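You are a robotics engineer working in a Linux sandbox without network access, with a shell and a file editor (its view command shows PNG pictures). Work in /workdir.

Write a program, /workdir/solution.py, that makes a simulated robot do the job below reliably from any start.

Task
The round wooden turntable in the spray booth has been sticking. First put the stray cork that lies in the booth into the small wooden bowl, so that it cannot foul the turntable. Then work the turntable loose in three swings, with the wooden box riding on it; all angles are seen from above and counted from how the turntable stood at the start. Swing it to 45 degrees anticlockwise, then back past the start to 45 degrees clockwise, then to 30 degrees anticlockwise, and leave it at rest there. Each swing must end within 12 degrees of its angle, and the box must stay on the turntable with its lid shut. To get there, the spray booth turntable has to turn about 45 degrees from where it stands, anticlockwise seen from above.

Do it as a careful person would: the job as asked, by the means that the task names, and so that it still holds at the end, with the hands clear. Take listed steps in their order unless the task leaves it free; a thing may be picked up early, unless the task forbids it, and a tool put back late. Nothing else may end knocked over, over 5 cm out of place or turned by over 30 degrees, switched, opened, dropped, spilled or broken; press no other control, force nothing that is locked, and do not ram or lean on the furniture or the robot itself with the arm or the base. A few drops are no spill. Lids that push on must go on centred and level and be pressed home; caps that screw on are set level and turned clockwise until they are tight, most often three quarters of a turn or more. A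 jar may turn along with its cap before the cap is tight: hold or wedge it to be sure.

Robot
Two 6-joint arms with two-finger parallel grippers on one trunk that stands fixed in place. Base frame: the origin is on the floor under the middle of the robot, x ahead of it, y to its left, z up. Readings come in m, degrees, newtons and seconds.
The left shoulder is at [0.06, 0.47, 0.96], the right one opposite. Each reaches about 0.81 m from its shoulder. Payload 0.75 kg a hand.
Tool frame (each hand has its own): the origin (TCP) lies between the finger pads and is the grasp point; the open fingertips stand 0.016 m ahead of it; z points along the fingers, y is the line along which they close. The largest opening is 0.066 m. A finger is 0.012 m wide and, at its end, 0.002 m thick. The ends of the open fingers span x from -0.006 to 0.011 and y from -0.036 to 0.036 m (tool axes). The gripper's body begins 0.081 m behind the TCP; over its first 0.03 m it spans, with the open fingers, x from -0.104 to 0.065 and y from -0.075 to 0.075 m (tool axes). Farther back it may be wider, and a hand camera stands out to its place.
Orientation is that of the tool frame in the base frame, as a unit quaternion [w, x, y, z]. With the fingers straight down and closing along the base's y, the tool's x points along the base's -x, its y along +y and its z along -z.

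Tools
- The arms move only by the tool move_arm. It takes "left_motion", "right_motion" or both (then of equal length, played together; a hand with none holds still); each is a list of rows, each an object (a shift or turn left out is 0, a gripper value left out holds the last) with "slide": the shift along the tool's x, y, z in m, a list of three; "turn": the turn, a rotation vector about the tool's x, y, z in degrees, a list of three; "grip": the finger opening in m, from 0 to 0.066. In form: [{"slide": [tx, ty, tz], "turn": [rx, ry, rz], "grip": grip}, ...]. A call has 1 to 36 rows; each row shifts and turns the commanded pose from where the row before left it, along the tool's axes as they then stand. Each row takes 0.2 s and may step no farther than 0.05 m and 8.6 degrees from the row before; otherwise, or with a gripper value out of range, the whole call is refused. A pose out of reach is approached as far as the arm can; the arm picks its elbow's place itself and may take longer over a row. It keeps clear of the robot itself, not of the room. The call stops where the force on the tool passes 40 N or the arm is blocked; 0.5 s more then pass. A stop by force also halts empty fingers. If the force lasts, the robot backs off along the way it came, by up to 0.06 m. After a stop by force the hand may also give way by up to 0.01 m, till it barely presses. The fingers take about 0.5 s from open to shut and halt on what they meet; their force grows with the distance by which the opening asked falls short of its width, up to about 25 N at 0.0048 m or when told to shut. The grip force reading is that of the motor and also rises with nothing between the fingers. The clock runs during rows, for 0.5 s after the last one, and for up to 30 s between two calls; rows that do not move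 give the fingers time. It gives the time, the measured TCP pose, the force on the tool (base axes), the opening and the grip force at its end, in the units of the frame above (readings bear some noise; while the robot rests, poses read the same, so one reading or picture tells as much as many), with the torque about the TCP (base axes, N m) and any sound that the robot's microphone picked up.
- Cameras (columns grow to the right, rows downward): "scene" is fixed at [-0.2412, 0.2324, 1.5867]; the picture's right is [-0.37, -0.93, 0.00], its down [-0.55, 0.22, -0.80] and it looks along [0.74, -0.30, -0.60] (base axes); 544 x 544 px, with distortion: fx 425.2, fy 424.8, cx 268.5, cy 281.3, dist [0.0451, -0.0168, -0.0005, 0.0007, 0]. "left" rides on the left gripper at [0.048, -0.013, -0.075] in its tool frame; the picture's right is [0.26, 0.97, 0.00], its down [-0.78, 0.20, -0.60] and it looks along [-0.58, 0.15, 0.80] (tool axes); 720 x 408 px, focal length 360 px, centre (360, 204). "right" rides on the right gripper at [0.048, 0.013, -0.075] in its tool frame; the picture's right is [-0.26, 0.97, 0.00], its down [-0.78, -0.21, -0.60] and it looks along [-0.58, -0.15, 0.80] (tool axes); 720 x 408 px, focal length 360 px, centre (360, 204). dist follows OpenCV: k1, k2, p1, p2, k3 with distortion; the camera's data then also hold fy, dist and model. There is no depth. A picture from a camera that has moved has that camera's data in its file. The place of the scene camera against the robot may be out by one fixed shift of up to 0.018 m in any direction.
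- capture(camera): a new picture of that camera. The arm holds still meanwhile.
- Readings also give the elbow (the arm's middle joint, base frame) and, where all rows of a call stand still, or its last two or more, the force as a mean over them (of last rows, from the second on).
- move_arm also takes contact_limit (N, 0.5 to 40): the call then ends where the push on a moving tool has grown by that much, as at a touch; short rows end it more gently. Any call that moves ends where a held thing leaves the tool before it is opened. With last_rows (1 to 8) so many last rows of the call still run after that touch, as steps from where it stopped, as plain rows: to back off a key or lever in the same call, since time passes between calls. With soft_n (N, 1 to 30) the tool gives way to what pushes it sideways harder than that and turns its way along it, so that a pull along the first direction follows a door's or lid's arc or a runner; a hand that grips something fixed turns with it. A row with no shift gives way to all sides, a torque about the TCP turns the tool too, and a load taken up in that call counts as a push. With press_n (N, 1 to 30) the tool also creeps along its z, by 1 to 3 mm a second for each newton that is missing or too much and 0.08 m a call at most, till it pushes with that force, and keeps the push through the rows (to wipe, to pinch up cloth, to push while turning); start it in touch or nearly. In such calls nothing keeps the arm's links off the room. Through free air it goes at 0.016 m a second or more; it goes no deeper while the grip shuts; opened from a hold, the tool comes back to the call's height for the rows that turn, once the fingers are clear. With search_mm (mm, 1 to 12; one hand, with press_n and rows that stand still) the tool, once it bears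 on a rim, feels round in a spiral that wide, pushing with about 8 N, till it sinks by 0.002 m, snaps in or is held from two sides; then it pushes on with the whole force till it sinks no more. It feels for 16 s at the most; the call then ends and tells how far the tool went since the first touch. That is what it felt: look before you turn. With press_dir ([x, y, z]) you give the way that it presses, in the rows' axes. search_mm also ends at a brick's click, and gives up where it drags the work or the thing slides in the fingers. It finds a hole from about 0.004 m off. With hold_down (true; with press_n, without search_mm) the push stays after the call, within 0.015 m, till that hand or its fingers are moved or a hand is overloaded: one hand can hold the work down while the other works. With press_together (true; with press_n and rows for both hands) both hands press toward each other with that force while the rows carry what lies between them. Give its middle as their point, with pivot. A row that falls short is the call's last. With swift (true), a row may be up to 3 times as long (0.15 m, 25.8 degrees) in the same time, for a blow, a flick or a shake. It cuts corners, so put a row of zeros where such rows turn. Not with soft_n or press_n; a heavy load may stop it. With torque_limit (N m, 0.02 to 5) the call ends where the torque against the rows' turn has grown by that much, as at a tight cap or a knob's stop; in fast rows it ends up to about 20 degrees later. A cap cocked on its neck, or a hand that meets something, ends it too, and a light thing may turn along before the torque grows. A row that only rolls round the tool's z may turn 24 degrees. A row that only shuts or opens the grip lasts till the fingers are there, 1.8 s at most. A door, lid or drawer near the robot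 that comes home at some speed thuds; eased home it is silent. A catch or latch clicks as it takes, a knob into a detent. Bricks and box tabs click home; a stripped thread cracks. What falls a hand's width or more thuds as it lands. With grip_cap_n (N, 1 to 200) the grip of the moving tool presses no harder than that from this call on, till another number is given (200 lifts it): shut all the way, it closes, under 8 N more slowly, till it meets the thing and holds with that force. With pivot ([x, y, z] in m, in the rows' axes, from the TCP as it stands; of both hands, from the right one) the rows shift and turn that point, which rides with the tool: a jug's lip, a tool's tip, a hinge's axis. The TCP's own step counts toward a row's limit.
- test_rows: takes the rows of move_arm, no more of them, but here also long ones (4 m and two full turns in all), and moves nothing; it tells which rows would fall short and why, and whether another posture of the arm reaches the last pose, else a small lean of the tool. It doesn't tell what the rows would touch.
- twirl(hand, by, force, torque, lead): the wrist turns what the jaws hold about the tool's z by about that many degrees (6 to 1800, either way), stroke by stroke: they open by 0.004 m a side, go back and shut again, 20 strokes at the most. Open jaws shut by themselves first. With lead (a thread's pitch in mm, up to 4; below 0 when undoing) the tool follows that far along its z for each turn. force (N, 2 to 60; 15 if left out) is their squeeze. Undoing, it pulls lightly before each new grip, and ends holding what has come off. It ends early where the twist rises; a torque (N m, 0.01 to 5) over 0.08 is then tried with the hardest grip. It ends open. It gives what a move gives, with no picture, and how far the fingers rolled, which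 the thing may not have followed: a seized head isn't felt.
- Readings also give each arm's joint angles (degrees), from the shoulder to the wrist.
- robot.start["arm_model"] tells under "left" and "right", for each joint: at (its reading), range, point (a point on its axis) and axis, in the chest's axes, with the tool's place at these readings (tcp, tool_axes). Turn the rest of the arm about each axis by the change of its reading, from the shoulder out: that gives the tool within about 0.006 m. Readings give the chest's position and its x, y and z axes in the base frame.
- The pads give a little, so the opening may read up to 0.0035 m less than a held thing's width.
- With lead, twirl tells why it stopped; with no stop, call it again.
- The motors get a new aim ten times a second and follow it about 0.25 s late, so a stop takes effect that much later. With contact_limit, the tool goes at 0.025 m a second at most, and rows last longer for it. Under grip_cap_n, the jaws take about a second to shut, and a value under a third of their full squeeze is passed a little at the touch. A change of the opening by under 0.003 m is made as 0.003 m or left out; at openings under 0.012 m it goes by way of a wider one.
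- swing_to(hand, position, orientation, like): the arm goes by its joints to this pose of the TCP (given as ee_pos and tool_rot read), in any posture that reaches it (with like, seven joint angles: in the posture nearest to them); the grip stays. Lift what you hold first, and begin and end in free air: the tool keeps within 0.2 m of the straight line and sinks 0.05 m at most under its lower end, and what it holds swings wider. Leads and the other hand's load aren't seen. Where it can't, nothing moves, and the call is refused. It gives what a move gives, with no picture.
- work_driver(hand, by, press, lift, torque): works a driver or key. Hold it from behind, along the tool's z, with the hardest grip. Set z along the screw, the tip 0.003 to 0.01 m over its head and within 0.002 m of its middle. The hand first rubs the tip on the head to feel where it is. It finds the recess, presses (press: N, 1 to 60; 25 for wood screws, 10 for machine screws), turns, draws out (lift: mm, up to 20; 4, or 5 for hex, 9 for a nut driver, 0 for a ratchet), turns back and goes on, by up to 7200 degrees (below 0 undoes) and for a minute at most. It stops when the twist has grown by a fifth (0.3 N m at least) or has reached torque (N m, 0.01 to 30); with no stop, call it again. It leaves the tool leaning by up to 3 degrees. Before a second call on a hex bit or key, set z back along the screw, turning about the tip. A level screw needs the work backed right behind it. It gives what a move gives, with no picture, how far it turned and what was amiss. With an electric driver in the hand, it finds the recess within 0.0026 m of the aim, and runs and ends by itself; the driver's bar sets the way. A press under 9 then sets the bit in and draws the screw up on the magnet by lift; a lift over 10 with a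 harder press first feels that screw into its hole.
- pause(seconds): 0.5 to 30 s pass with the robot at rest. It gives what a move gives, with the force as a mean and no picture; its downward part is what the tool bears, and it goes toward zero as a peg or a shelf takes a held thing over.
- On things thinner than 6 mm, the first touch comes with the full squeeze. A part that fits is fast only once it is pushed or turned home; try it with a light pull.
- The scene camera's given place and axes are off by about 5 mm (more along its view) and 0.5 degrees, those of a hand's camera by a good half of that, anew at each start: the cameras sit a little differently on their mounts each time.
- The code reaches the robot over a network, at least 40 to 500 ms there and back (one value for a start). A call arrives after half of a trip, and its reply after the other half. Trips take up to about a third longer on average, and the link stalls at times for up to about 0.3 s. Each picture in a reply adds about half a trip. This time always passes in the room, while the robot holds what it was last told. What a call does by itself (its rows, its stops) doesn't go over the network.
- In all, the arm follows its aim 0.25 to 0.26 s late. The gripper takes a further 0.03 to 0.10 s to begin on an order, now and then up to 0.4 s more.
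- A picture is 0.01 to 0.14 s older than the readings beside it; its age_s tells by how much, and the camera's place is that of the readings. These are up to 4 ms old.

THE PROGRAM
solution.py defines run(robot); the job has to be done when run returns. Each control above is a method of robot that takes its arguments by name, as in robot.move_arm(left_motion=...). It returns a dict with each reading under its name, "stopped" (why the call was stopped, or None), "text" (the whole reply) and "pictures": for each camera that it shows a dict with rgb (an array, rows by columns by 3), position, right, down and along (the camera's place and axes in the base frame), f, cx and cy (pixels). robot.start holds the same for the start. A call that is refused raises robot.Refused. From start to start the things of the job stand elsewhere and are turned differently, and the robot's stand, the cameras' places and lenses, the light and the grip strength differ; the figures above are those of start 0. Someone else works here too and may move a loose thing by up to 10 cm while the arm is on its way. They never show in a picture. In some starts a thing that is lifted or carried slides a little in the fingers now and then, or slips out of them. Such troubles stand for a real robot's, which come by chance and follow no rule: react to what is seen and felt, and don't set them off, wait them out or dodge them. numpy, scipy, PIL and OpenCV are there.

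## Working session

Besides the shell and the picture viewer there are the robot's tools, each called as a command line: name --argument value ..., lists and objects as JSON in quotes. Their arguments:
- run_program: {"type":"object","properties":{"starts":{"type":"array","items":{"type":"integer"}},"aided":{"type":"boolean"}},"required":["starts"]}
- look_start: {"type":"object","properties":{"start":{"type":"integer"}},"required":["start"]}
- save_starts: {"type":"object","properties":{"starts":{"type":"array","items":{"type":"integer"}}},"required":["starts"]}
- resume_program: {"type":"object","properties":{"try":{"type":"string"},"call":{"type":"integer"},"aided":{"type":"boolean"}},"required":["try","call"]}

Start 0 reads:
clock: 0.0
left_ee_pos: [0.3377, 0.3712, 1.1203]
left_tool_rot: [-0.003, 0.0, 1.0, 0.002]
left_contact_force: [-0.8, -0.1, -0.8]
left_torque: [0.0, 0.02, -0.01]
left_finger_gap: 0.0659
left_grip_force: 0.0
left_joint angles: [19.6, -11.0, 0.0, 90.5, -0.1, 100.9, 19.5]
left_elbow: [0.061, 0.4701, 1.2658]
right_ee_pos: [0.3007, -0.4705, 1.1579]
right_tool_rot: [-0.004, -0.001, 1.0, -0.001]
right_contact_force: [0.2, 0.6, 0.8]
right_torque: [-0.02, 0.0, -0.01]
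right_finger_gap: 0.0659
right_grip_force: 0.0
right_joint angles: [-0.1, -19.2, 0.0, 90.8, -0.1, 108.9, -0.2]
right_elbow: [0.018, -0.47, 1.2631]
chest position: [-0.0001, -0.0001, 0.9598]
chest axes: [[1.0, 0.0, 0.0], [0.0, 1.0, 0.0], [0.0, 0.0, 1.0]]
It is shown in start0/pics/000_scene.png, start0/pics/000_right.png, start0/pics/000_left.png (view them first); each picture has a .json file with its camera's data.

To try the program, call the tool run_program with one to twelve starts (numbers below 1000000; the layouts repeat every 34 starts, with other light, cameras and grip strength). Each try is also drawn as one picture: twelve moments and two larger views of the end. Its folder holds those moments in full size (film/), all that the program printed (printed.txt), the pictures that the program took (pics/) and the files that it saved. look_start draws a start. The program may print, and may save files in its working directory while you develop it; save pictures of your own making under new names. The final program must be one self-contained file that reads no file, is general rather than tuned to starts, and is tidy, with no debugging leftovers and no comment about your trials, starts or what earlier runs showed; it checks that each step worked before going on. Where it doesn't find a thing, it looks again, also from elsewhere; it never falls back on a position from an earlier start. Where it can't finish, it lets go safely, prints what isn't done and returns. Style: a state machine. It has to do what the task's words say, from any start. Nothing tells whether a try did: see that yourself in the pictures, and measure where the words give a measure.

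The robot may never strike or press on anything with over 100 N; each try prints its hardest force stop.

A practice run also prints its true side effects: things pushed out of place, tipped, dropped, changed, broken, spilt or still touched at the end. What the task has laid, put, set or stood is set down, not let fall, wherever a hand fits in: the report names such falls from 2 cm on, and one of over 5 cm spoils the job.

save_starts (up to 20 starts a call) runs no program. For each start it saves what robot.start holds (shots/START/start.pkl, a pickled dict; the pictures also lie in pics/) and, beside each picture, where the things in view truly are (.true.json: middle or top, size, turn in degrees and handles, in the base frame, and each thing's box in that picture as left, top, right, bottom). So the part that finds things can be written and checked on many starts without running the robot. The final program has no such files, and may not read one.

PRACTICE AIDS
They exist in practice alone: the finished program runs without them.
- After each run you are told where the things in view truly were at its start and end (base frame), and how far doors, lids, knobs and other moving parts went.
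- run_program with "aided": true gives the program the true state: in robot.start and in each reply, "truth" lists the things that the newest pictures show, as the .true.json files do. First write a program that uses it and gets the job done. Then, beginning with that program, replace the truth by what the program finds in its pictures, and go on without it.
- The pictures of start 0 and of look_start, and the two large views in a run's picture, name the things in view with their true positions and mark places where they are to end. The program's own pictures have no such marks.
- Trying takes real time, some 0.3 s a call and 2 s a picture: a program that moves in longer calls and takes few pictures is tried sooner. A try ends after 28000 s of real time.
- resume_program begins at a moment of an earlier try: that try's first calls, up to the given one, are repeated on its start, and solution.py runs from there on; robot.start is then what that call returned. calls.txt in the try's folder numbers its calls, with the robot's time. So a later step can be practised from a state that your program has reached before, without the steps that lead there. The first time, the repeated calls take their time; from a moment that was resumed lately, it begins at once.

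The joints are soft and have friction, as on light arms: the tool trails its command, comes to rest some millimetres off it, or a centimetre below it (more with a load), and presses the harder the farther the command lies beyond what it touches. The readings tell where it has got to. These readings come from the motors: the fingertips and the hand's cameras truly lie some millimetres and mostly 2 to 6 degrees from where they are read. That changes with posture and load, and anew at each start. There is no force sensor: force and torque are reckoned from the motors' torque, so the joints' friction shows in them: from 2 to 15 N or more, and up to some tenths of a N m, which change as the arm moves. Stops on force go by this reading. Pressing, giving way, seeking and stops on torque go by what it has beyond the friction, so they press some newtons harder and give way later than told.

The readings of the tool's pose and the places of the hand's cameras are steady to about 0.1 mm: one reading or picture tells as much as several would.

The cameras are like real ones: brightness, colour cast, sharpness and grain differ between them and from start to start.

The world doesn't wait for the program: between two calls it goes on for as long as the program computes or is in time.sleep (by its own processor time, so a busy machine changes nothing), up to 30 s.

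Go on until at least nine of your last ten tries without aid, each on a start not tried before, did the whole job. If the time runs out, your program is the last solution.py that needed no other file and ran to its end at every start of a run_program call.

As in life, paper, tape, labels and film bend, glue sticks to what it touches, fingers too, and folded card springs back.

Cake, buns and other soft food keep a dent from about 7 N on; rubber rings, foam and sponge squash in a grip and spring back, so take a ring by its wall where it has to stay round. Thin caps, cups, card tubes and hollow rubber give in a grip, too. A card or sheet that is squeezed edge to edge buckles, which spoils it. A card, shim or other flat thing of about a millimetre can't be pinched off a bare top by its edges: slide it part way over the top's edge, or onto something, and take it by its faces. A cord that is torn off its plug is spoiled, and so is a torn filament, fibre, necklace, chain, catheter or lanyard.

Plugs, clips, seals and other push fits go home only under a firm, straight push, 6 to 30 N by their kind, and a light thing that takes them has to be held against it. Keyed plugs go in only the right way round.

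```bash
cd /workdir; ls -laR . | head -50; cat start0/pics/*.json; nproc; python3 -c "import numpy, scipy, cv2, PIL; print(numpy.__version__, scipy.__version__, cv2.__version__, PIL.__version__)"; python3 --version
```

```text
.:
total 16
drwxr-xr-x  4 agent agent 4096 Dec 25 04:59 .
drwxr-xr-x 22 root  root  4096 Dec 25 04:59 ..
drwxr-xr-x  2 agent agent 4096 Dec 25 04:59 pics
drwxr-xr-x  3 agent agent 4096 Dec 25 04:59 start0

./pics:
total 8
drwxr-xr-x 2 agent agent 4096 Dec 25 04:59 .
drwxr-xr-x 4 agent agent 4096 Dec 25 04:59 ..

./start0:
total 12
drwxr-xr-x 3 agent agent 4096 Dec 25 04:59 .
drwxr-xr-x 4 agent agent 4096 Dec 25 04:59 ..
drwxr-xr-x 2 agent agent 4096 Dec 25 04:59 pics

./start0/pics:
total 1148
drwxr-xr-x 2 agent agent   4096 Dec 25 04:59 .
drwxr-xr-x 3 agent agent   4096 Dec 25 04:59 ..
-rw-r--r-- 1 agent agent    195 Jan  1  1970 000_left.json
-rw-r--r-- 1 agent agent 429369 Jan  1  1970 000_left.png
-rw-r--r-- 1 agent agent    200 Jan  1  1970 000_right.json
-rw-r--r-- 1 agent agent 349805 Jan  1  1970 000_right.png
-rw-r--r-- 1 agent agent    278 Jan  1  1970 000_scene.json
-rw-r--r-- 1 agent agent 369767 Jan  1  1970 000_scene.png
{"position": [0.2906, 0.3589, 1.1948], "right": [-0.254, 0.9672, 0.0053], "down": [0.7803, 0.2017, 0.592], "along": [0.5715, 0.1545, -0.8059], "f": 360.3, "cx": 360.0, "cy": 204.0, "age_s": 0.04}{"position": [0.2527, -0.4569, 1.2342], "right": [0.256, 0.9667, -0.0039], "down": [0.7802, -0.2043, 0.5912], "along": [0.5707, -0.1543, -0.8065], "f": 360.3, "cx": 360.0, "cy": 204.0, "age_s": 0.034}{"position": [-0.2412, 0.2324, 1.5867], "right": [-0.3746, -0.9272, 0.0], "down": [-0.553, 0.2234, -0.8027], "along": [0.7443, -0.3006, -0.5964], "f": 425.2, "cx": 268.5, "cy": 281.3, "fy": 424.8, "dist": [0.0451, -0.0168, -0.0005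, 0.0007, 0], "model": "radial", "age_s": 0.031}2
2.3.5 1.16.1 4.12.0 12.3.0
Python 3.13.15
```

View /workdir/start0/pics/000_scene.png

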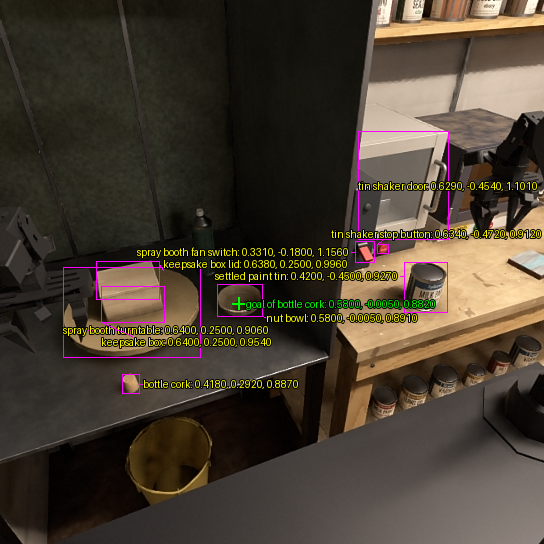

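View /workdir/start0/pics/000_right.png

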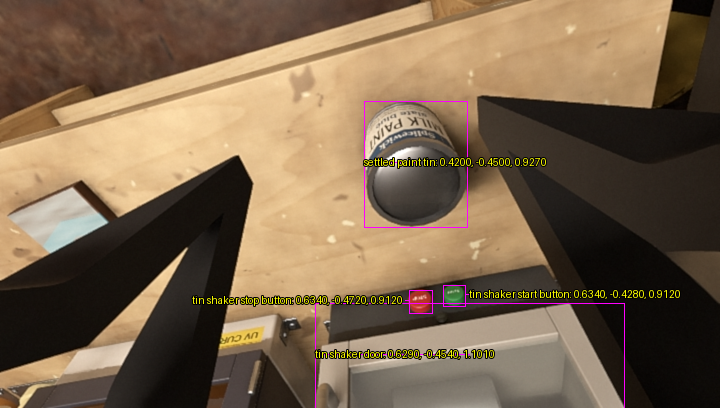

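View /workdir/start0/pics/000_left.png

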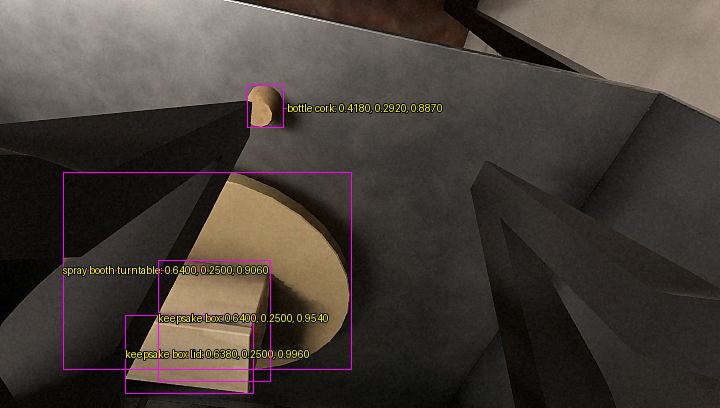

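save_starts --starts '[0,1,2,3,4,5,6,7,8,9,10,11,12,13,14,15,16,17,18,19]'

```text
shots/0: start.pkl, pics/000_scene.true.json, pics/000_right.true.json, pics/000_left.true.json
shots/1: start.pkl, pics/000_scene.true.json, pics/000_right.true.json, pics/000_left.true.json
shots/2: start.pkl, pics/000_scene.true.json, pics/000_right.true.json, pics/000_left.true.json
shots/3: start.pkl, pics/000_scene.true.json, pics/000_right.true.json, pics/000_left.true.json
shots/4: start.pkl, pics/000_scene.true.json, pics/000_right.true.json, pics/000_left.true.json
shots/5: start.pkl, pics/000_scene.true.json, pics/000_right.true.json, pics/000_left.true.json
shots/6: start.pkl, pics/000_scene.true.json, pics/000_right.true.json, pics/000_left.true.json
shots/7: start.pkl, pics/000_scene.true.json, pics/000_right.true.json, pics/000_left.true.json
shots/8: start.pkl, pics/000_scene.true.json, pics/000_right.true.json, pics/000_left.true.json
shots/9: start.pkl, pics/000_scene.true.json, pics/000_right.true.json, pics/000_left.true.json
shots/10: start.pkl, pics/000_scene.true.json, pics/000_right.true.json, pics/000_left.true.json
shots/11: start.pkl, pics/000_scene.true.json, pics/000_right.true.json, pics/000_left.true.json
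shots/12: start.pkl, pics/000_scene.true.json, pics/000_right.true.json, pics/000_left.true.json
shots/13: start.pkl, pics/000_scene.true.json, pics/000_right.true.json, pics/000_left.true.json
shots/14: start.pkl, pics/000_scene.true.json, pics/000_right.true.json, pics/000_left.true.json
shots/15: start.pkl, pics/000_scene.true.json, pics/000_right.true.json, pics/000_left.true.json
shots/16: start.pkl, pics/000_scene.true.json, pics/000_right.true.json, pics/000_left.true.json
shots/17: start.pkl, pics/000_scene.true.json, pics/000_right.true.json, pics/000_left.true.json
shots/18: start.pkl, pics/000_scene.true.json, pics/000_right.true.json, pics/000_left.true.json
shots/19: start.pkl, pics/000_scene.true.json, pics/000_right.true.json, pics/000_left.true.json
```

```bash
cd /workdir; ls shots/0 shots/0/pics; cat shots/0/pics/000_scene.true.json; echo; cat shots/0/pics/000_left.true.json; python3 -c "
import pickle
s=pickle.load(open('shots/0/start.pkl','rb'))
for k,v in s.items():
    if k=='pictures':
        for c,p in v.items(): print(c,{a:(b if a!='rgb' else b.shape) for a,b in p.items()})
    else: print(k,repr(v))
"
```

```text
shots/0:
pics
start.pkl

shots/0/pics:
000_left.json
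000_left.png
000_left.true.json
000_right.json
000_right.png
000_right.true.json
000_scene.json
000_scene.png
000_scene.true.json
{"time_s": 0.0, "things": [{"name": "bottle cork", "centre": [0.418, 0.292, 0.887], "size": [0.032, 0.032, 0.03], "yaw": -105.0, "tilt": 0, "foot_top_z": [0.872, 0.902], "box": [122, 374, 139, 393]}, {"name": "nut bowl", "centre": [0.58, -0.005, 0.891], "size": [0.116, 0.113, 0.037], "yaw": 166.0, "tilt": 0, "foot_top_z": [0.872, 0.909], "box": [217, 284, 262, 316]}, {"name": "spray booth turntable", "centre": [0.64, 0.25, 0.906], "handles": [[0.49, 0.25, 0.91]], "moves": "turns", "axis": [0.0, 0.0, 1.0], "pivot": [0.64, 0.25, 0.9], "now": 0.0, "shut_open": [0.0, 360.0], "box": [63, 267, 200, 357]}, {"name": "settled paint tin", "centre": [0.42, -0.45, 0.927], "size": [0.084, 0.084, 0.095], "yaw": -90.0, "tilt": 0, "foot_top_z": [0.88, 0.975], "box": [404, 262, 447, 312]}, {"name": "spray booth fan switch", "centre": [0.331, -0.18, 1.156], "handles": [[0.316, -0.18, 1.149]], "moves": "turns", "axis": [0.0, 1.0, 0.0], "pivot": [0.34, -0.18, 1.16], "now": -0.0, "shut_open": [0.0, 50.0], "box": [355, 241, 374, 262]}, {"name": "tin shaker door", "centre": [0.629, -0.454, 1.101], "handles": [[0.584, -0.58, 1.101]], "moves": "turns", "axis": [0.0, 0.0, -1.0], "pivot": [0.621, -0.3, 0.962], "now": 0.0, "shut_open": [0.0, 110.0], "box": [358, 131, 448, 239]}, {"name": "keepsake box lid", "centre": [0.638, 0.25, 0.996], "handles": [[0.587, 0.25, 0.996]], "moves": "turns", "axis": [0.0, 1.0, 0.0], "pivot": [0.691, 0.25, 0.991], "now": -0.0, "shut_open": [0.0, 100.0], "box": [96, 261, 159, 299]}, {"name": "keepsake box", "centre": [0.64, 0.25, 0.954], "size": [0.13, 0.1, 0.073], "yaw": -90.0, "tilt": 0, "foot_top_z": [0.918, 0.991], "box": [101, 286, 164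, 322]}, {"name": "tin shaker stop button", "centre": [0.634, -0.472, 0.912], "handles": [[0.628, -0.472, 0.912]], "moves": "slides", "axis": [1.0, 0.0, 0.0], "now": -0.0, "shut_open": [0.0, 0.004], "box": [377, 244, 388, 253]}, {"name": "tin shaker start button", "centre": [0.634, -0.428, 0.912], "handles": [[0.628, -0.428, 0.912]], "moves": "slides", "axis": [1.0, 0.0, 0.0], "now": -0.0, "shut_open": [0.0, 0.004]}]}
{"time_s": 0.0, "things": [{"name": "bottle cork", "centre": [0.418, 0.292, 0.887], "size": [0.032, 0.032, 0.03], "yaw": -105.0, "tilt": 0, "foot_top_z": [0.872, 0.902], "box": [247, 85, 283, 127]}, {"name": "nut bowl", "centre": [0.58, -0.005, 0.891], "size": [0.116, 0.113, 0.037], "yaw": 166.0, "tilt": 0, "foot_top_z": [0.872, 0.909]}, {"name": "spray booth turntable", "centre": [0.64, 0.25, 0.906], "handles": [[0.49, 0.25, 0.91]], "moves": "turns", "axis": [0.0, 0.0, 1.0], "pivot": [0.64, 0.25, 0.9], "now": 0.0, "shut_open": [0.0, 360.0], "box": [63, 172, 351, 369]}, {"name": "settled paint tin", "centre": [0.42, -0.45, 0.927], "size": [0.084, 0.084, 0.095], "yaw": -90.0, "tilt": 0, "foot_top_z": [0.88, 0.975]}, {"name": "spray booth fan switch", "centre": [0.331, -0.18, 1.156], "handles": [[0.316, -0.18, 1.149]], "moves": "turns", "axis": [0.0, 1.0, 0.0], "pivot": [0.34, -0.18, 1.16], "now": -0.0, "shut_open": [0.0, 50.0]}, {"name": "tin shaker door", "centre": [0.629, -0.454, 1.101], "handles": [[0.584, -0.58, 1.101]], "moves": "turns", "axis": [0.0, 0.0, -1.0], "pivot": [0.621, -0.3, 0.962], "now": 0.0, "shut_open": [0.0, 110.0]}, {"name": "keepsake box lid", "centre": [0.638, 0.25, 0.996], "handles": [[0.587, 0.25, 0.996]], "moves": "turns", "axis": [0.0, 1.0, 0.0], "pivot": [0.691, 0.25, 0.991], "now": -0.0, "shut_open": [0.0, 100.0], "box": [125, 315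, 253, 393]}, {"name": "keepsake box", "centre": [0.64, 0.25, 0.954], "size": [0.13, 0.1, 0.073], "yaw": -90.0, "tilt": 0, "foot_top_z": [0.918, 0.991], "box": [158, 260, 270, 381]}, {"name": "tin shaker stop button", "centre": [0.634, -0.472, 0.912], "handles": [[0.628, -0.472, 0.912]], "moves": "slides", "axis": [1.0, 0.0, 0.0], "now": -0.0, "shut_open": [0.0, 0.004]}, {"name": "tin shaker start button", "centre": [0.634, -0.428, 0.912], "handles": [[0.628, -0.428, 0.912]], "moves": "slides", "axis": [1.0, 0.0, 0.0], "now": -0.0, "shut_open": [0.0, 0.004]}]}stopped None
text 'clock: 0.0\nleft_ee_pos: [0.3377, 0.3712, 1.1203]\nleft_tool_rot: [-0.003, 0.0, 1.0, 0.002]\nleft_contact_force: [-0.8, -0.1, -0.8]\nleft_torque: [0.0, 0.02, -0.01]\nleft_finger_gap: 0.0659\nleft_grip_force: 0.0\nleft_joint angles: [19.6, -11.0, 0.0, 90.5, -0.1, 100.9, 19.5]\nleft_elbow: [0.061, 0.4701, 1.2658]\nright_ee_pos: [0.3007, -0.4705, 1.1579]\nright_tool_rot: [-0.004, -0.001, 1.0, -0.001]\nright_contact_force: [0.2, 0.6, 0.8]\nright_torque: [-0.02, 0.0, -0.01]\nright_finger_gap: 0.0659\nright_grip_force: 0.0\nright_joint angles: [-0.1, -19.2, 0.0, 90.8, -0.1, 108.9, -0.2]\nright_elbow: [0.018, -0.47, 1.2631]\nchest position: [-0.0001, -0.0001, 0.9598]\nchest axes: [[1.0, 0.0, 0.0], [0.0, 1.0, 0.0], [0.0, 0.0, 1.0]]'
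clock 0.0
left_ee_pos [0.3377, 0.3712, 1.1203]
left_tool_rot [-0.003, 0.0, 1.0, 0.002]
left_contact_force [-0.8, -0.1, -0.8]
left_torque [0.0, 0.02, -0.01]
left_finger_gap 0.0659
left_grip_force 0.0
left_joint angles [19.6, -11.0, 0.0, 90.5, -0.1, 100.9, 19.5]
left_elbow [0.061, 0.4701, 1.2658]
right_ee_pos [0.3007, -0.4705, 1.1579]
right_tool_rot [-0.004, -0.001, 1.0, -0.001]
right_contact_force [0.2, 0.6, 0.8]
right_torque [-0.02, 0.0, -0.01]
right_finger_gap 0.0659
right_grip_force 0.0
right_joint angles [-0.1, -19.2, 0.0, 90.8, -0.1, 108.9, -0.2]
right_elbow [0.018, -0.47, 1.2631]
chest position [-0.0001, -0.0001, 0.9598]
chest axes [[1.0, 0.0, 0.0], [0.0, 1.0, 0.0], [0.0, 0.0, 1.0]]
scene {'position': array([-0.2412,  0.2324,  1.5867]), 'right': array([-0.3746, -0.9272,  0.    ]), 'down': array([-0.553 ,  0.2234, -0.8027]), 'along': array([ 0.7443, -0.3006, -0.5964]), 'f': 425.2, 'cx': 268.5, 'cy': 281.3, 'fy': 424.8, 'dist': array([ 0.0451, -0.0168, -0.0005,  0.0007,  0.    ]), 'model': 'radial', 'age_s': 0.031, 'rgb': (544, 544, 3)}
right {'position': array([ 0.2527, -0.4569,  1.2342]), 'right': array([ 0.256 ,  0.9667, -0.0039]), 'down': array([ 0.7802, -0.2043,  0.5912]), 'along': array([ 0.5707, -0.1543, -0.8065]), 'f': 360.3, 'cx': 360.0, 'cy': 204.0, 'age_s': 0.034, 'rgb': (408, 720, 3)}
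left {'position': array([0.2906, 0.3589, 1.1948]), 'right': array([-0.254 ,  0.9672,  0.0053]), 'down': array([0.7803, 0.2017, 0.592 ]), 'along': array([ 0.5715,  0.1545, -0.8059]), 'f': 360.3, 'cx': 360.0, 'cy': 204.0, 'age_s': 0.04, 'rgb': (408, 720, 3)}
arm_model {'left': {'at': [19.61, -10.97, 0.0, 90.53, -0.08, 100.92, 19.54], 'range': [[-175.0, 175.0], [-104.0, 70.0], [0.0, 0.0], [2.0, 178.0], [-175.0, 175.0], [-105.0, 126.0], [-175.0, 175.0]], 'point': [[0.06, 0.47, -0.048], [0.06, 0.47, 0.0], [0.06, 0.47, 0.0], [0.0613, 0.4695, 0.3059], [0.2466, 0.4035, 0.3421], [0.3392, 0.3705, 0.3602], [0.3384, 0.3709, 0.2554]], 'axis': [[0.0, 0.0, -1.0], [0.3357, 0.942, 0.0], [0.0, 0.0, 0.0], [0.3357, 0.942, 0.0], [-0.9264, 0.3301, -0.1811], [0.3354, 0.9421, 0.0015], [0.0076, -0.0043, 1.0]], 'slides': [False, False, False, False, False, False, False], 'tcp': [0.3378, 0.3713, 0.1604], 'tool_axes': [[-1.0, 0.0002, 0.0068], [0.0002, 1.0, 0.0043], [-0.0068, 0.0043, -1.0]]}, 'right': {'at': [-0.08, -19.19, 0.0, 90.77, -0.07, 108.88, -0.24], 'range': [[-175.0, 175.0], [-104.0, 70.0], [0.0, 0.0], [2.0, 178.0], [-175.0, 175.0], [-105.0, 126.0], [-175.0, 175.0]], 'point': [[0.06, -0.47, -0.0481], [0.06, -0.47, 0.0], [0.06, -0.47, 0.0], [0.0176, -0.4699, 0.3029], [0.2074, -0.4702, 0.3661], [0.3023, -0.4703, 0.3977], [0.3014, -0.4705, 0.2929]], 'axis': [[0.0, 0.0, 1.0], [0.0014, 1.0, 0.0], [0.0, 0.0, 0.0], [0.0014, 1.0, 0.0], [0.9488, -0.0013, 0.3159], [0.0017, 1.0, -0.0012], [-0.0082, -0.0012, -1.0]], 'slides': [False, False, False, False, False, False, False], 'tcp': [0.3007, -0.4706, 0.1979], 'tool_axes': [[-1.0, -0.0016, 0.0074], [-0.0016, 1.0, -0.0011], [-0.0074, -0.0012, -1.0]]}}
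```

save_starts --starts '[20,21,22,23]'

```text
shots/20: start.pkl, pics/000_scene.true.json, pics/000_right.true.json, pics/000_left.true.json
shots/21: start.pkl, pics/000_scene.true.json, pics/000_right.true.json, pics/000_left.true.json
shots/22: start.pkl, pics/000_scene.true.json, pics/000_right.true.json, pics/000_left.true.json
shots/23: start.pkl, pics/000_scene.true.json, pics/000_right.true.json, pics/000_left.true.json
```

```bash
cd /workdir; python3 -c "
import pickle,json,numpy as np
from PIL import Image
for i in range(24):
    s=pickle.load(open(f'shots/{i}/start.pkl','rb'))
    T={}
    for c in ['scene','left','right']:
        for t in json.load(open(f'shots/{i}/pics/000_{c}.true.json'))['things']: T.setdefault(t['name'],t)
    print(i,'L',s['left_ee_pos'],'R',s['right_ee_pos'],'cam',s['pictures']['scene']['position'],s['pictures']['scene']['along'], s['chest position'])
    for n,t in T.items():
        if 'shaker' in n or 'tin' in n: continue
        print('    ',n,t['centre'],t.get('size'),t.get('yaw'),t.get('tilt'),t.get('foot_top_z'),t.get('handles'),t.get('now'))
for k in range(4):
    W=Image.new('RGB',(544*3,544*2))
    for j in range(6):
        W.paste(Image.open(f'shots/{k*6+j}/pics/000_scene.png'),(544*(j%3),544*(j//3)))
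    W.save(f'pics/m_scene{k}.png')
"
```

```text
0 L [0.3377, 0.3712, 1.1203] R [0.3007, -0.4705, 1.1579] cam [-0.2412  0.2324  1.5867] [ 0.7443 -0.3006 -0.5964] [-0.0001, -0.0001, 0.9598]
     bottle cork [0.418, 0.292, 0.887] [0.032, 0.032, 0.03] -105.0 0 [0.872, 0.902] None None
     nut bowl [0.58, -0.005, 0.891] [0.116, 0.113, 0.037] 166.0 0 [0.872, 0.909] None None
     spray booth turntable [0.64, 0.25, 0.906] None None None None [[0.49, 0.25, 0.91]] 0.0
     spray booth fan switch [0.331, -0.18, 1.156] None None None None [[0.316, -0.18, 1.149]] -0.0
     keepsake box lid [0.638, 0.25, 0.996] None None None None [[0.587, 0.25, 0.996]] -0.0
     keepsake box [0.64, 0.25, 0.954] [0.13, 0.1, 0.073] -90.0 0 [0.918, 0.991] None None
1 L [0.2818, 0.2152, 1.1335] R [0.2893, -0.024, 1.0938] cam [0.0582 0.4823 1.6061] [ 0.5162 -0.5294 -0.6733] [0.0001, -0.0, 0.9599]
     bottle cork [0.492, 0.167, 0.887] [0.032, 0.032, 0.03] 138.0 0 [0.872, 0.902] None None
     nut bowl [0.607, -0.007, 0.891] [0.116, 0.113, 0.037] 122.0 0 [0.872, 0.909] None None
     spray booth turntable [0.69, 0.25, 0.906] None None None None [[0.54, 0.25, 0.91]] 0.0
     spray booth fan switch [0.381, -0.18, 1.156] None None None None [[0.366, -0.18, 1.149]] -0.0
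     keepsake box lid [0.688, 0.25, 0.996] None None None None [[0.637, 0.25, 0.996]] -0.0
     keepsake box [0.69, 0.25, 0.954] [0.13, 0.1, 0.073] -90.0 0 [0.918, 0.991] None None
2 L [0.2987, 0.1904, 1.1415] R [0.3726, -0.6557, 1.0807] cam [0.3155 0.4838 1.7328] [ 0.1479 -0.5512 -0.8212] [-0.0, 0.0001, 0.9599]
     bottle cork [0.58, 0.046, 0.887] [0.032, 0.032, 0.03] -115.0 0 [0.872, 0.902] None None
     nut bowl [0.577, -0.079, 0.891] [0.116, 0.113, 0.037] -172.0 0 [0.872, 0.909] None None
     spray booth turntable [0.74, 0.25, 0.906] None None None None [[0.59, 0.25, 0.91]] 0.0
     resin inlay tile [0.53, -0.85, 0.888] [0.1, 0.1, 0.016] -82.0 0 [0.88, 0.896] None None
     spray booth fan switch [0.431, -0.18, 1.156] None None None None [[0.416, -0.18, 1.149]] -0.0
     curing box door [0.729, -0.855, 1.066] None None None None [[0.684, -1.0, 1.066]] 0.0
     curing box start button [0.734, -0.828, 0.906] None None None None [[0.728, -0.828, 0.906]] -0.0
3 L [0.3337, 0.2529, 1.0962] R [0.2891, -0.027, 1.0941] cam [0.2921 0.5217 1.6705] [ 0.2347 -0.58   -0.7801] [-0.0001, -0.0, 0.9599]
     bottle cork [0.557, 0.156, 0.887] [0.032, 0.032, 0.03] 141.0 0 [0.872, 0.902] None None
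     nut bowl [0.628, 0.015, 0.891] [0.116, 0.113, 0.037] -130.0 0 [0.872, 0.909] None None
     spray booth turntable [0.74, 0.25, 0.906] None None None None [[0.59, 0.25, 0.91]] 0.0
     spray booth fan switch [0.431, -0.18, 1.156] None None None None [[0.416, -0.18, 1.149]] -0.0
     keepsake box lid [0.738, 0.25, 0.996] None None None None [[0.687, 0.25, 0.996]] -0.0
     keepsake box [0.74, 0.25, 0.954] [0.13, 0.1, 0.073] -90.0 0 [0.918, 0.991] None None
4 L [0.2799, 0.311, 1.1593] R [0.2892, -0.024, 1.0943] cam [0.1715 0.543  1.68  ] [ 0.228  -0.5864 -0.7773] [-0.0, 0.0001, 0.9601]
     bottle cork [0.39, 0.247, 0.887] [0.032, 0.032, 0.03] 69.0 0 [0.872, 0.902] None None
     nut bowl [0.586, 0.028, 0.891] [0.116, 0.113, 0.037] 48.0 0 [0.872, 0.909] None None
     spray booth turntable [0.64, 0.25, 0.906] None None None None [[0.49, 0.25, 0.91]] 0.0
     spray booth fan switch [0.331, -0.18, 1.156] None None None None [[0.316, -0.18, 1.149]] -0.0
     keepsake box lid [0.638, 0.25, 0.996] None None None None [[0.587, 0.25, 0.996]] -0.0
     keepsake box [0.64, 0.25, 0.954] [0.13, 0.1, 0.073] -90.0 0 [0.918, 0.991] None None
5 L [0.3161, 0.2738, 1.0968] R [0.3004, -0.4706, 1.158] cam [-0.2566  0.249   1.589 ] [ 0.7037 -0.3358 -0.6261] [-0.0, -0.0001, 0.96]
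     bottle cork [0.375, 0.027, 0.887] [0.032, 0.032, 0.03] -123.0 0 [0.872, 0.902] None None
     nut bowl [0.607, -0.007, 0.891] [0.116, 0.113, 0.037] -56.0 0 [0.872, 0.909] None None
     spray booth turntable [0.59, 0.3, 0.906] None None None None [[0.44, 0.3, 0.91]] 0.0
     keepsake box lid [0.588, 0.3, 0.996] None None None None [[0.537, 0.3, 0.996]] -0.0
     keepsake box [0.59, 0.3, 0.954] [0.13, 0.1, 0.073] -90.0 0 [0.918, 0.991] None None
     spray booth fan switch [0.281, -0.13, 1.156] None None None None [[0.266, -0.13, 1.149]] -0.0
     resin inlay tile [0.38, -0.8, 0.888] [0.1, 0.1, 0.016] -82.0 0 [0.88, 0.896] None None
     curing box door [0.579, -0.805, 1.066] None None None None [[0.534, -0.95, 1.066]] 0.0
6 L [0.3148, 0.2753, 1.1415] R [0.2865, -0.0455, 1.0941] cam [-0.054  -0.0496  2.1107] [ 0.3976  0.1162 -0.9102] [0.0003, -0.0001, 0.96]
     bottle cork [0.53, 0.06, 0.887] [0.032, 0.032, 0.03] 91.0 0 [0.872, 0.902] None None
     nut bowl [0.585, -0.048, 0.891] [0.116, 0.113, 0.037] -20.0 0 [0.872, 0.909] None None
     spray booth turntable [0.64, 0.25, 0.906] None None None None [[0.49, 0.25, 0.91]] 0.0
     spray booth fan switch [0.331, -0.18, 1.156] None None None None [[0.316, -0.18, 1.149]] -0.0
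     keepsake box lid [0.638, 0.25, 0.996] None None None None [[0.587, 0.25, 0.996]] -0.0
     keepsake box [0.64, 0.25, 0.954] [0.13, 0.1, 0.073] -90.0 0 [0.918, 0.991] None None
7 L [0.4081, 0.4317, 1.0963] R [0.3003, -0.4696, 1.158] cam [-0.2213  0.4594  2.059 ] [ 0.4337 -0.3814 -0.8164] [-0.0, 0.0001, 0.96]
     bottle cork [0.394, 0.094, 0.887] [0.032, 0.032, 0.03] -70.0 0 [0.872, 0.902] None None
     nut bowl [0.542, -0.024, 0.891] [0.116, 0.113, 0.037] -109.0 0 [0.872, 0.909] None None
     spray booth turntable [0.59, 0.3, 0.906] None None None None [[0.44, 0.3, 0.91]] 0.0
     keepsake box lid [0.588, 0.3, 0.996] None None None None [[0.537, 0.3, 0.996]] -0.0
     keepsake box [0.59, 0.3, 0.954] [0.13, 0.1, 0.073] -90.0 0 [0.918, 0.991] None None
     spray booth fan switch [0.281, -0.13, 1.156] None None None None [[0.266, -0.13, 1.149]] -0.0
     resin inlay tile [0.38, -0.8, 0.888] [0.1, 0.1, 0.016] -82.0 0 [0.88, 0.896] None None
     curing box door [0.579, -0.805, 1.066] None None None None [[0.534, -0.95, 1.066]] 0.0
8 L [0.3027, 0.2894, 1.1596] R [0.3008, -0.4698, 1.1586] cam [-0.1627  0.2962  1.6193] [ 0.6156 -0.4064 -0.6752] [-0.0002, -0.0001, 0.9598]
     bottle cork [0.411, 0.32, 0.887] [0.032, 0.032, 0.03] -120.0 0 [0.872, 0.902] None None
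     nut bowl [0.575, 0.013, 0.891] [0.116, 0.113, 0.037] -159.0 0 [0.872, 0.909] None None
     spray booth turntable [0.64, 0.25, 0.906] None None None None [[0.49, 0.25, 0.91]] 0.0
     spray booth fan switch [0.331, -0.18, 1.156] None None None None [[0.316, -0.18, 1.149]] -0.0
     keepsake box lid [0.638, 0.25, 0.996] None None None None [[0.587, 0.25, 0.996]] -0.0
     keepsake box [0.64, 0.25, 0.954] [0.13, 0.1, 0.073] -90.0 0 [0.918, 0.991] None None
9 L [0.3595, 0.2844, 1.096] R [0.2857, -0.0492, 1.0936] cam [-0.2374  0.4768  1.3372] [ 0.803  -0.4985 -0.3267] [-0.0, -0.0001, 0.9599]
     bottle cork [0.501, 0.12, 0.887] [0.032, 0.032, 0.03] 172.0 0 [0.872, 0.902] None None
     nut bowl [0.598, -0.016, 0.891] [0.116, 0.113, 0.037] 81.0 0 [0.872, 0.909] None None
     spray booth turntable [0.64, 0.25, 0.906] None None None None [[0.49, 0.25, 0.91]] 0.0
     spray booth fan switch [0.331, -0.18, 1.156] None None None None [[0.316, -0.18, 1.149]] -0.0
     keepsake box lid [0.638, 0.25, 0.996] None None None None [[0.587, 0.25, 0.996]] -0.0
     keepsake box [0.64, 0.25, 0.954] [0.13, 0.1, 0.073] -90.0 0 [0.918, 0.991] None None
10 L [0.2918, 0.3009, 1.1517] R [0.3005, -0.4705, 1.158] cam [-0.2296  0.3205  2.0685] [ 0.4376 -0.3069 -0.8452] [-0.0001, -0.0001, 0.9602]
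     bottle cork [0.384, 0.071, 0.887] [0.032, 0.032, 0.03] 121.0 0 [0.872, 0.902] None None
     nut bowl [0.602, -0.015, 0.891] [0.116, 0.113, 0.037] -62.0 0 [0.872, 0.909] None None
     spray booth turntable [0.59, 0.3, 0.906] None None None None [[0.44, 0.3, 0.91]] 0.0
     keepsake box lid [0.588, 0.3, 0.996] None None None None [[0.537, 0.3, 0.996]] -0.0
     spray booth fan switch [0.281, -0.13, 1.156] None None None None [[0.266, -0.13, 1.149]] -0.0
     keepsake box [0.59, 0.3, 0.954] [0.13, 0.1, 0.073] -90.0 0 [0.918, 0.991] None None
     resin inlay tile [0.38, -0.8, 0.888] [0.1, 0.1, 0.016] -82.0 0 [0.88, 0.896] None None
     curing box door [0.579, -0.805, 1.066] None None None None [[0.534, -0.95, 1.066]] 0.0
11 L [0.2901, 0.2033, 1.1367] R [0.3718, -0.6546, 1.0961] cam [-0.2919  0.2889  1.5597] [ 0.7171 -0.4107 -0.5631] [0.0001, 0.0, 0.9601]
     bottle cork [0.623, -0.019, 0.887] [0.032, 0.032, 0.03] -30.0 0 [0.872, 0.902] None None
     nut bowl [0.461, -0.068, 0.891] [0.116, 0.113, 0.037] -137.0 0 [0.872, 0.909] None None
     spray booth turntable [0.64, 0.25, 0.906] None None None None [[0.49, 0.25, 0.91]] 0.0
     resin inlay tile [0.43, -0.85, 0.888] [0.1, 0.1, 0.016] -82.0 0 [0.88, 0.896] None None
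     curing box door [0.629, -0.855, 1.066] None None None None [[0.584, -1.0, 1.066]] 0.0
     curing box start button [0.634, -0.828, 0.906] None None None None [[0.628, -0.828, 0.906]] -0.0
     keepsake box lid [0.638, 0.25, 0.996] None None None None [[0.587, 0.25, 0.996]] -0.0
     spray booth fan switch [0.331, -0.18, 1.156] None None None None [[0.316, -0.18, 1.149]] -0.0
     curing box stop button [0.634, -0.872, 0.906] None None None None [[0.628, -0.872, 0.906]] -0.0
     keepsake box [0.64, 0.25, 0.954] [0.13, 0.1, 0.073] -90.0 0 [0.918, 0.991] None None
12 L [0.3324, 0.2542, 1.1175] R [0.3005, -0.4704, 1.1585] cam [0.1973 0.5141 1.6649] [ 0.2741 -0.5976 -0.7535] [-0.0002, 0.0, 0.9599]
     bottle cork [0.518, 0.073, 0.887] [0.032, 0.032, 0.03] -126.0 0 [0.872, 0.902] None None
     nut bowl [0.568, -0.058, 0.891] [0.116, 0.113, 0.037] 148.0 0 [0.872, 0.909] None None
     spray booth turntable [0.69, 0.25, 0.906] None None None None [[0.54, 0.25, 0.91]] 0.0
     spray booth fan switch [0.381, -0.18, 1.156] None None None None [[0.366, -0.18, 1.149]] -0.0
     keepsake box lid [0.688, 0.25, 0.996] None None None None [[0.637, 0.25, 0.996]] -0.0
     keepsake box [0.69, 0.25, 0.954] [0.13, 0.1, 0.073] -90.0 0 [0.918, 0.991] None None
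13 L [0.3163, 0.2742, 1.131] R [0.2871, -0.0408, 1.094] cam [-0.1096  0.3844  1.5263] [ 0.6557 -0.4845 -0.5791] [-0.0001, -0.0, 0.96]
     bottle cork [0.447, 0.115, 0.887] [0.032, 0.032, 0.03] -18.0 0 [0.872, 0.902] None None
     nut bowl [0.475, -0.066, 0.891] [0.116, 0.113, 0.037] 121.0 0 [0.872, 0.909] None None
     spray booth turntable [0.69, 0.25, 0.906] None None None None [[0.54, 0.25, 0.91]] 0.0
     spray booth fan switch [0.381, -0.18, 1.156] None None None None [[0.366, -0.18, 1.149]] -0.0
     keepsake box lid [0.688, 0.25, 0.996] None None None None [[0.637, 0.25, 0.996]] -0.0
     keepsake box [0.69, 0.25, 0.954] [0.13, 0.1, 0.073] -90.0 0 [0.918, 0.991] None None
14 L [0.3018, 0.2906, 1.1677] R [0.3005, -0.4704, 1.1583] cam [0.2306 0.4356 1.7666] [ 0.2618 -0.506  -0.8219] [0.0002, -0.0001, 0.96]
     bottle cork [0.556, 0.3, 0.887] [0.032, 0.032, 0.03] -116.0 0 [0.872, 0.902] None None
     nut bowl [0.605, 0.041, 0.891] [0.116, 0.113, 0.037] 80.0 0 [0.872, 0.909] None None
     spray booth turntable [0.74, 0.3, 0.906] None None None None [[0.59, 0.3, 0.91]] 0.0
     spray booth fan switch [0.431, -0.13, 1.156] None None None None [[0.416, -0.13, 1.149]] -0.0
15 L [0.3046, 0.2878, 1.173] R [0.3002, -0.4699, 1.1581] cam [-0.1061  0.3893  1.5109] [ 0.6229 -0.5537 -0.5527] [0.0001, 0.0, 0.9601]
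     bottle cork [0.493, 0.189, 0.887] [0.032, 0.032, 0.03] -20.0 0 [0.872, 0.902] None None
     nut bowl [0.587, 0.001, 0.891] [0.116, 0.113, 0.037] -3.0 0 [0.872, 0.909] None None
     spray booth turntable [0.74, 0.25, 0.906] None None None None [[0.59, 0.25, 0.91]] 0.0
     spray booth fan switch [0.431, -0.18, 1.156] None None None None [[0.416, -0.18, 1.149]] -0.0
16 L [0.3885, 0.3614, 1.0963] R [0.2892, -0.0233, 1.0935] cam [0.178  0.1938 1.8124] [ 2.870e-01  2.000e-04 -9.579e-01] [-0.0001, 0.0001, 0.96]
     bottle cork [0.379, 0.237, 0.887] [0.032, 0.032, 0.03] 71.0 0 [0.872, 0.902] None None
     nut bowl [0.588, 0.026, 0.891] [0.116, 0.113, 0.037] -4.0 0 [0.872, 0.909] None None
     spray booth turntable [0.64, 0.25, 0.906] None None None None [[0.49, 0.25, 0.91]] 0.0
     keepsake box lid [0.638, 0.25, 0.996] None None None None [[0.587, 0.25, 0.996]] -0.0
     keepsake box [0.64, 0.25, 0.954] [0.13, 0.1, 0.073] -90.0 0 [0.918, 0.991] None None
17 L [0.323, 0.2664, 1.1182] R [0.3006, -0.47, 1.1587] cam [-0.0486  0.2599  1.7677] [ 0.3965 -0.3392 -0.8531] [-0.0, -0.0, 0.96]
     bottle cork [0.478, 0.096, 0.887] [0.032, 0.032, 0.03] 126.0 0 [0.872, 0.902] None None
     nut bowl [0.608, -0.03, 0.891] [0.116, 0.113, 0.037] 113.0 0 [0.872, 0.909] None None
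     spray booth turntable [0.59, 0.3, 0.906] None None None None [[0.44, 0.3, 0.91]] 0.0
     keepsake box lid [0.588, 0.3, 0.996] None None None None [[0.537, 0.3, 0.996]] -0.0
     keepsake box [0.59, 0.3, 0.954] [0.13, 0.1, 0.073] -90.0 0 [0.918, 0.991] None None
     spray booth fan switch [0.281, -0.13, 1.156] None None None None [[0.266, -0.13, 1.149]] -0.0
     resin inlay tile [0.38, -0.8, 0.888] [0.1, 0.1, 0.016] -82.0 0 [0.88, 0.896] None None
     curing box door [0.579, -0.805, 1.066] None None None None [[0.534, -0.95, 1.066]] 0.0
18 L [0.2921, 0.3003, 1.1468] R [0.2896, -0.0234, 1.0931] cam [0.1383 0.037  1.7779] [ 0.3927  0.1083 -0.9133] [-0.0001, 0.0, 0.9601]
     bottle cork [0.486, 0.167, 0.887] [0.032, 0.032, 0.03] -164.0 0 [0.872, 0.902] None None
     nut bowl [0.614, 0.014, 0.891] [0.116, 0.113, 0.037] -95.0 0 [0.872, 0.909] None None
     spray booth turntable [0.69, 0.3, 0.906] None None None None [[0.54, 0.3, 0.91]] 0.0
     spray booth fan switch [0.381, -0.13, 1.156] None None None None [[0.366, -0.13, 1.149]] -0.0
     keepsake box lid [0.688, 0.3, 0.996] None None None None [[0.637, 0.3, 0.996]] -0.0
     keepsake box [0.69, 0.3, 0.954] [0.13, 0.1, 0.073] -90.0 0 [0.918, 0.991] None None
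19 L [0.4082, 0.4204, 1.0967] R [0.3003, -0.4701, 1.158] cam [-0.2157  0.2849  1.6582] [ 0.6494 -0.3015 -0.6981] [0.0001, -0.0, 0.9601]
     bottle cork [0.638, 0.032, 0.887] [0.032, 0.032, 0.03] -53.0 0 [0.872, 0.902] None None
     nut bowl [0.463, 0.087, 0.891] [0.116, 0.113, 0.037] -9.0 0 [0.872, 0.909] None None
     spray booth turntable [0.59, 0.3, 0.906] None None None None [[0.44, 0.3, 0.91]] 0.0
     keepsake box lid [0.588, 0.3, 0.996] None None None None [[0.537, 0.3, 0.996]] -0.0
     keepsake box [0.59, 0.3, 0.954] [0.13, 0.1, 0.073] -90.0 0 [0.918, 0.991] None None
     spray booth fan switch [0.281, -0.13, 1.156] None None None None [[0.266, -0.13, 1.149]] -0.0
     resin inlay tile [0.38, -0.8, 0.888] [0.1, 0.1, 0.016] -82.0 0 [0.88, 0.896] None None
     curing box door [0.579, -0.805, 1.066] None None None None [[0.534, -0.95, 1.066]] 0.0
20 L [0.2692, 0.2306, 1.1478] R [0.3005, -0.4701, 1.1582] cam [-0.0703  0.2834  1.7285] [ 0.5676 -0.2273 -0.7913] [0.0, -0.0001, 0.9601]
     bottle cork [0.488, 0.056, 0.887] [0.032, 0.032, 0.03] -22.0 0 [0.872, 0.902] None None
     nut bowl [0.584, 0.007, 0.891] [0.116, 0.113, 0.037] 177.0 0 [0.872, 0.909] None None
     spray booth turntable [0.64, 0.25, 0.906] None None None None [[0.49, 0.25, 0.91]] 0.0
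     spray booth fan switch [0.331, -0.18, 1.156] None None None None [[0.316, -0.18, 1.149]] -0.0
     keepsake box lid [0.638, 0.25, 0.996] None None None None [[0.587, 0.25, 0.996]] -0.0
     keepsake box [0.64, 0.25, 0.954] [0.13, 0.1, 0.073] -90.0 0 [0.918, 0.991] None None
21 L [0.3133, 0.2779, 1.1409] R [0.2832, -0.0614, 1.0949] cam [ 0.2735 -0.0546  1.8065] [ 0.163   0.1892 -0.9683] [0.0, 0.0001, 0.9601]
     bottle cork [0.437, 0.046, 0.887] [0.032, 0.032, 0.03] 70.0 0 [0.872, 0.902] None None
     nut bowl [0.562, -0.024, 0.891] [0.116, 0.113, 0.037] 140.0 0 [0.872, 0.909] None None
     spray booth turntable [0.69, 0.25, 0.906] None None None None [[0.54, 0.25, 0.91]] 0.0
     spray booth fan switch [0.381, -0.18, 1.156] None None None None [[0.366, -0.18, 1.149]] -0.0
     keepsake box lid [0.688, 0.25, 0.996] None None None None [[0.637, 0.25, 0.996]] -0.0
     keepsake box [0.69, 0.25, 0.954] [0.13, 0.1, 0.073] -90.0 0 [0.918, 0.991] None None
22 L [0.3411, 0.2431, 1.0958] R [0.2858, -0.0418, 1.0948] cam [0.2816 0.2318 1.8248] [ 0.0996 -0.1624 -0.9817] [-0.0, 0.0001, 0.96]
     bottle cork [0.427, 0.012, 0.887] [0.032, 0.032, 0.03] -33.0 0 [0.872, 0.902] None None
     nut bowl [0.578, -0.018, 0.891] [0.116, 0.113, 0.037] -76.0 0 [0.872, 0.909] None None
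     spray booth turntable [0.69, 0.3, 0.906] None None None None [[0.54, 0.3, 0.91]] 0.0
     spray booth fan switch [0.381, -0.13, 1.156] None None None None [[0.366, -0.13, 1.149]] -0.0
     keepsake box lid [0.688, 0.3, 0.996] None None None None [[0.637, 0.3, 0.996]] -0.0
     keepsake box [0.69, 0.3, 0.954] [0.13, 0.1, 0.073] -90.0 0 [0.918, 0.991] None None
23 L [0.3204, 0.2698, 1.1263] R [0.3006, -0.4698, 1.158] cam [-0.2007  0.3732  1.5335] [ 0.6525 -0.5067 -0.5635] [0.0002, -0.0001, 0.9601]
     bottle cork [0.398, 0.201, 0.887] [0.032, 0.032, 0.03] 69.0 0 [0.872, 0.902] None None
     nut bowl [0.558, 0.002, 0.891] [0.116, 0.113, 0.037] -82.0 0 [0.872, 0.909] None None
     spray booth turntable [0.64, 0.25, 0.906] None None None None [[0.49, 0.25, 0.91]] 0.0
     spray booth fan switch [0.331, -0.18, 1.156] None None None None [[0.316, -0.18, 1.149]] -0.0
     keepsake box lid [0.638, 0.25, 0.996] None None None None [[0.587, 0.25, 0.996]] -0.0
     keepsake box [0.64, 0.25, 0.954] [0.13, 0.1, 0.073] -90.0 0 [0.918, 0.991] None None
```

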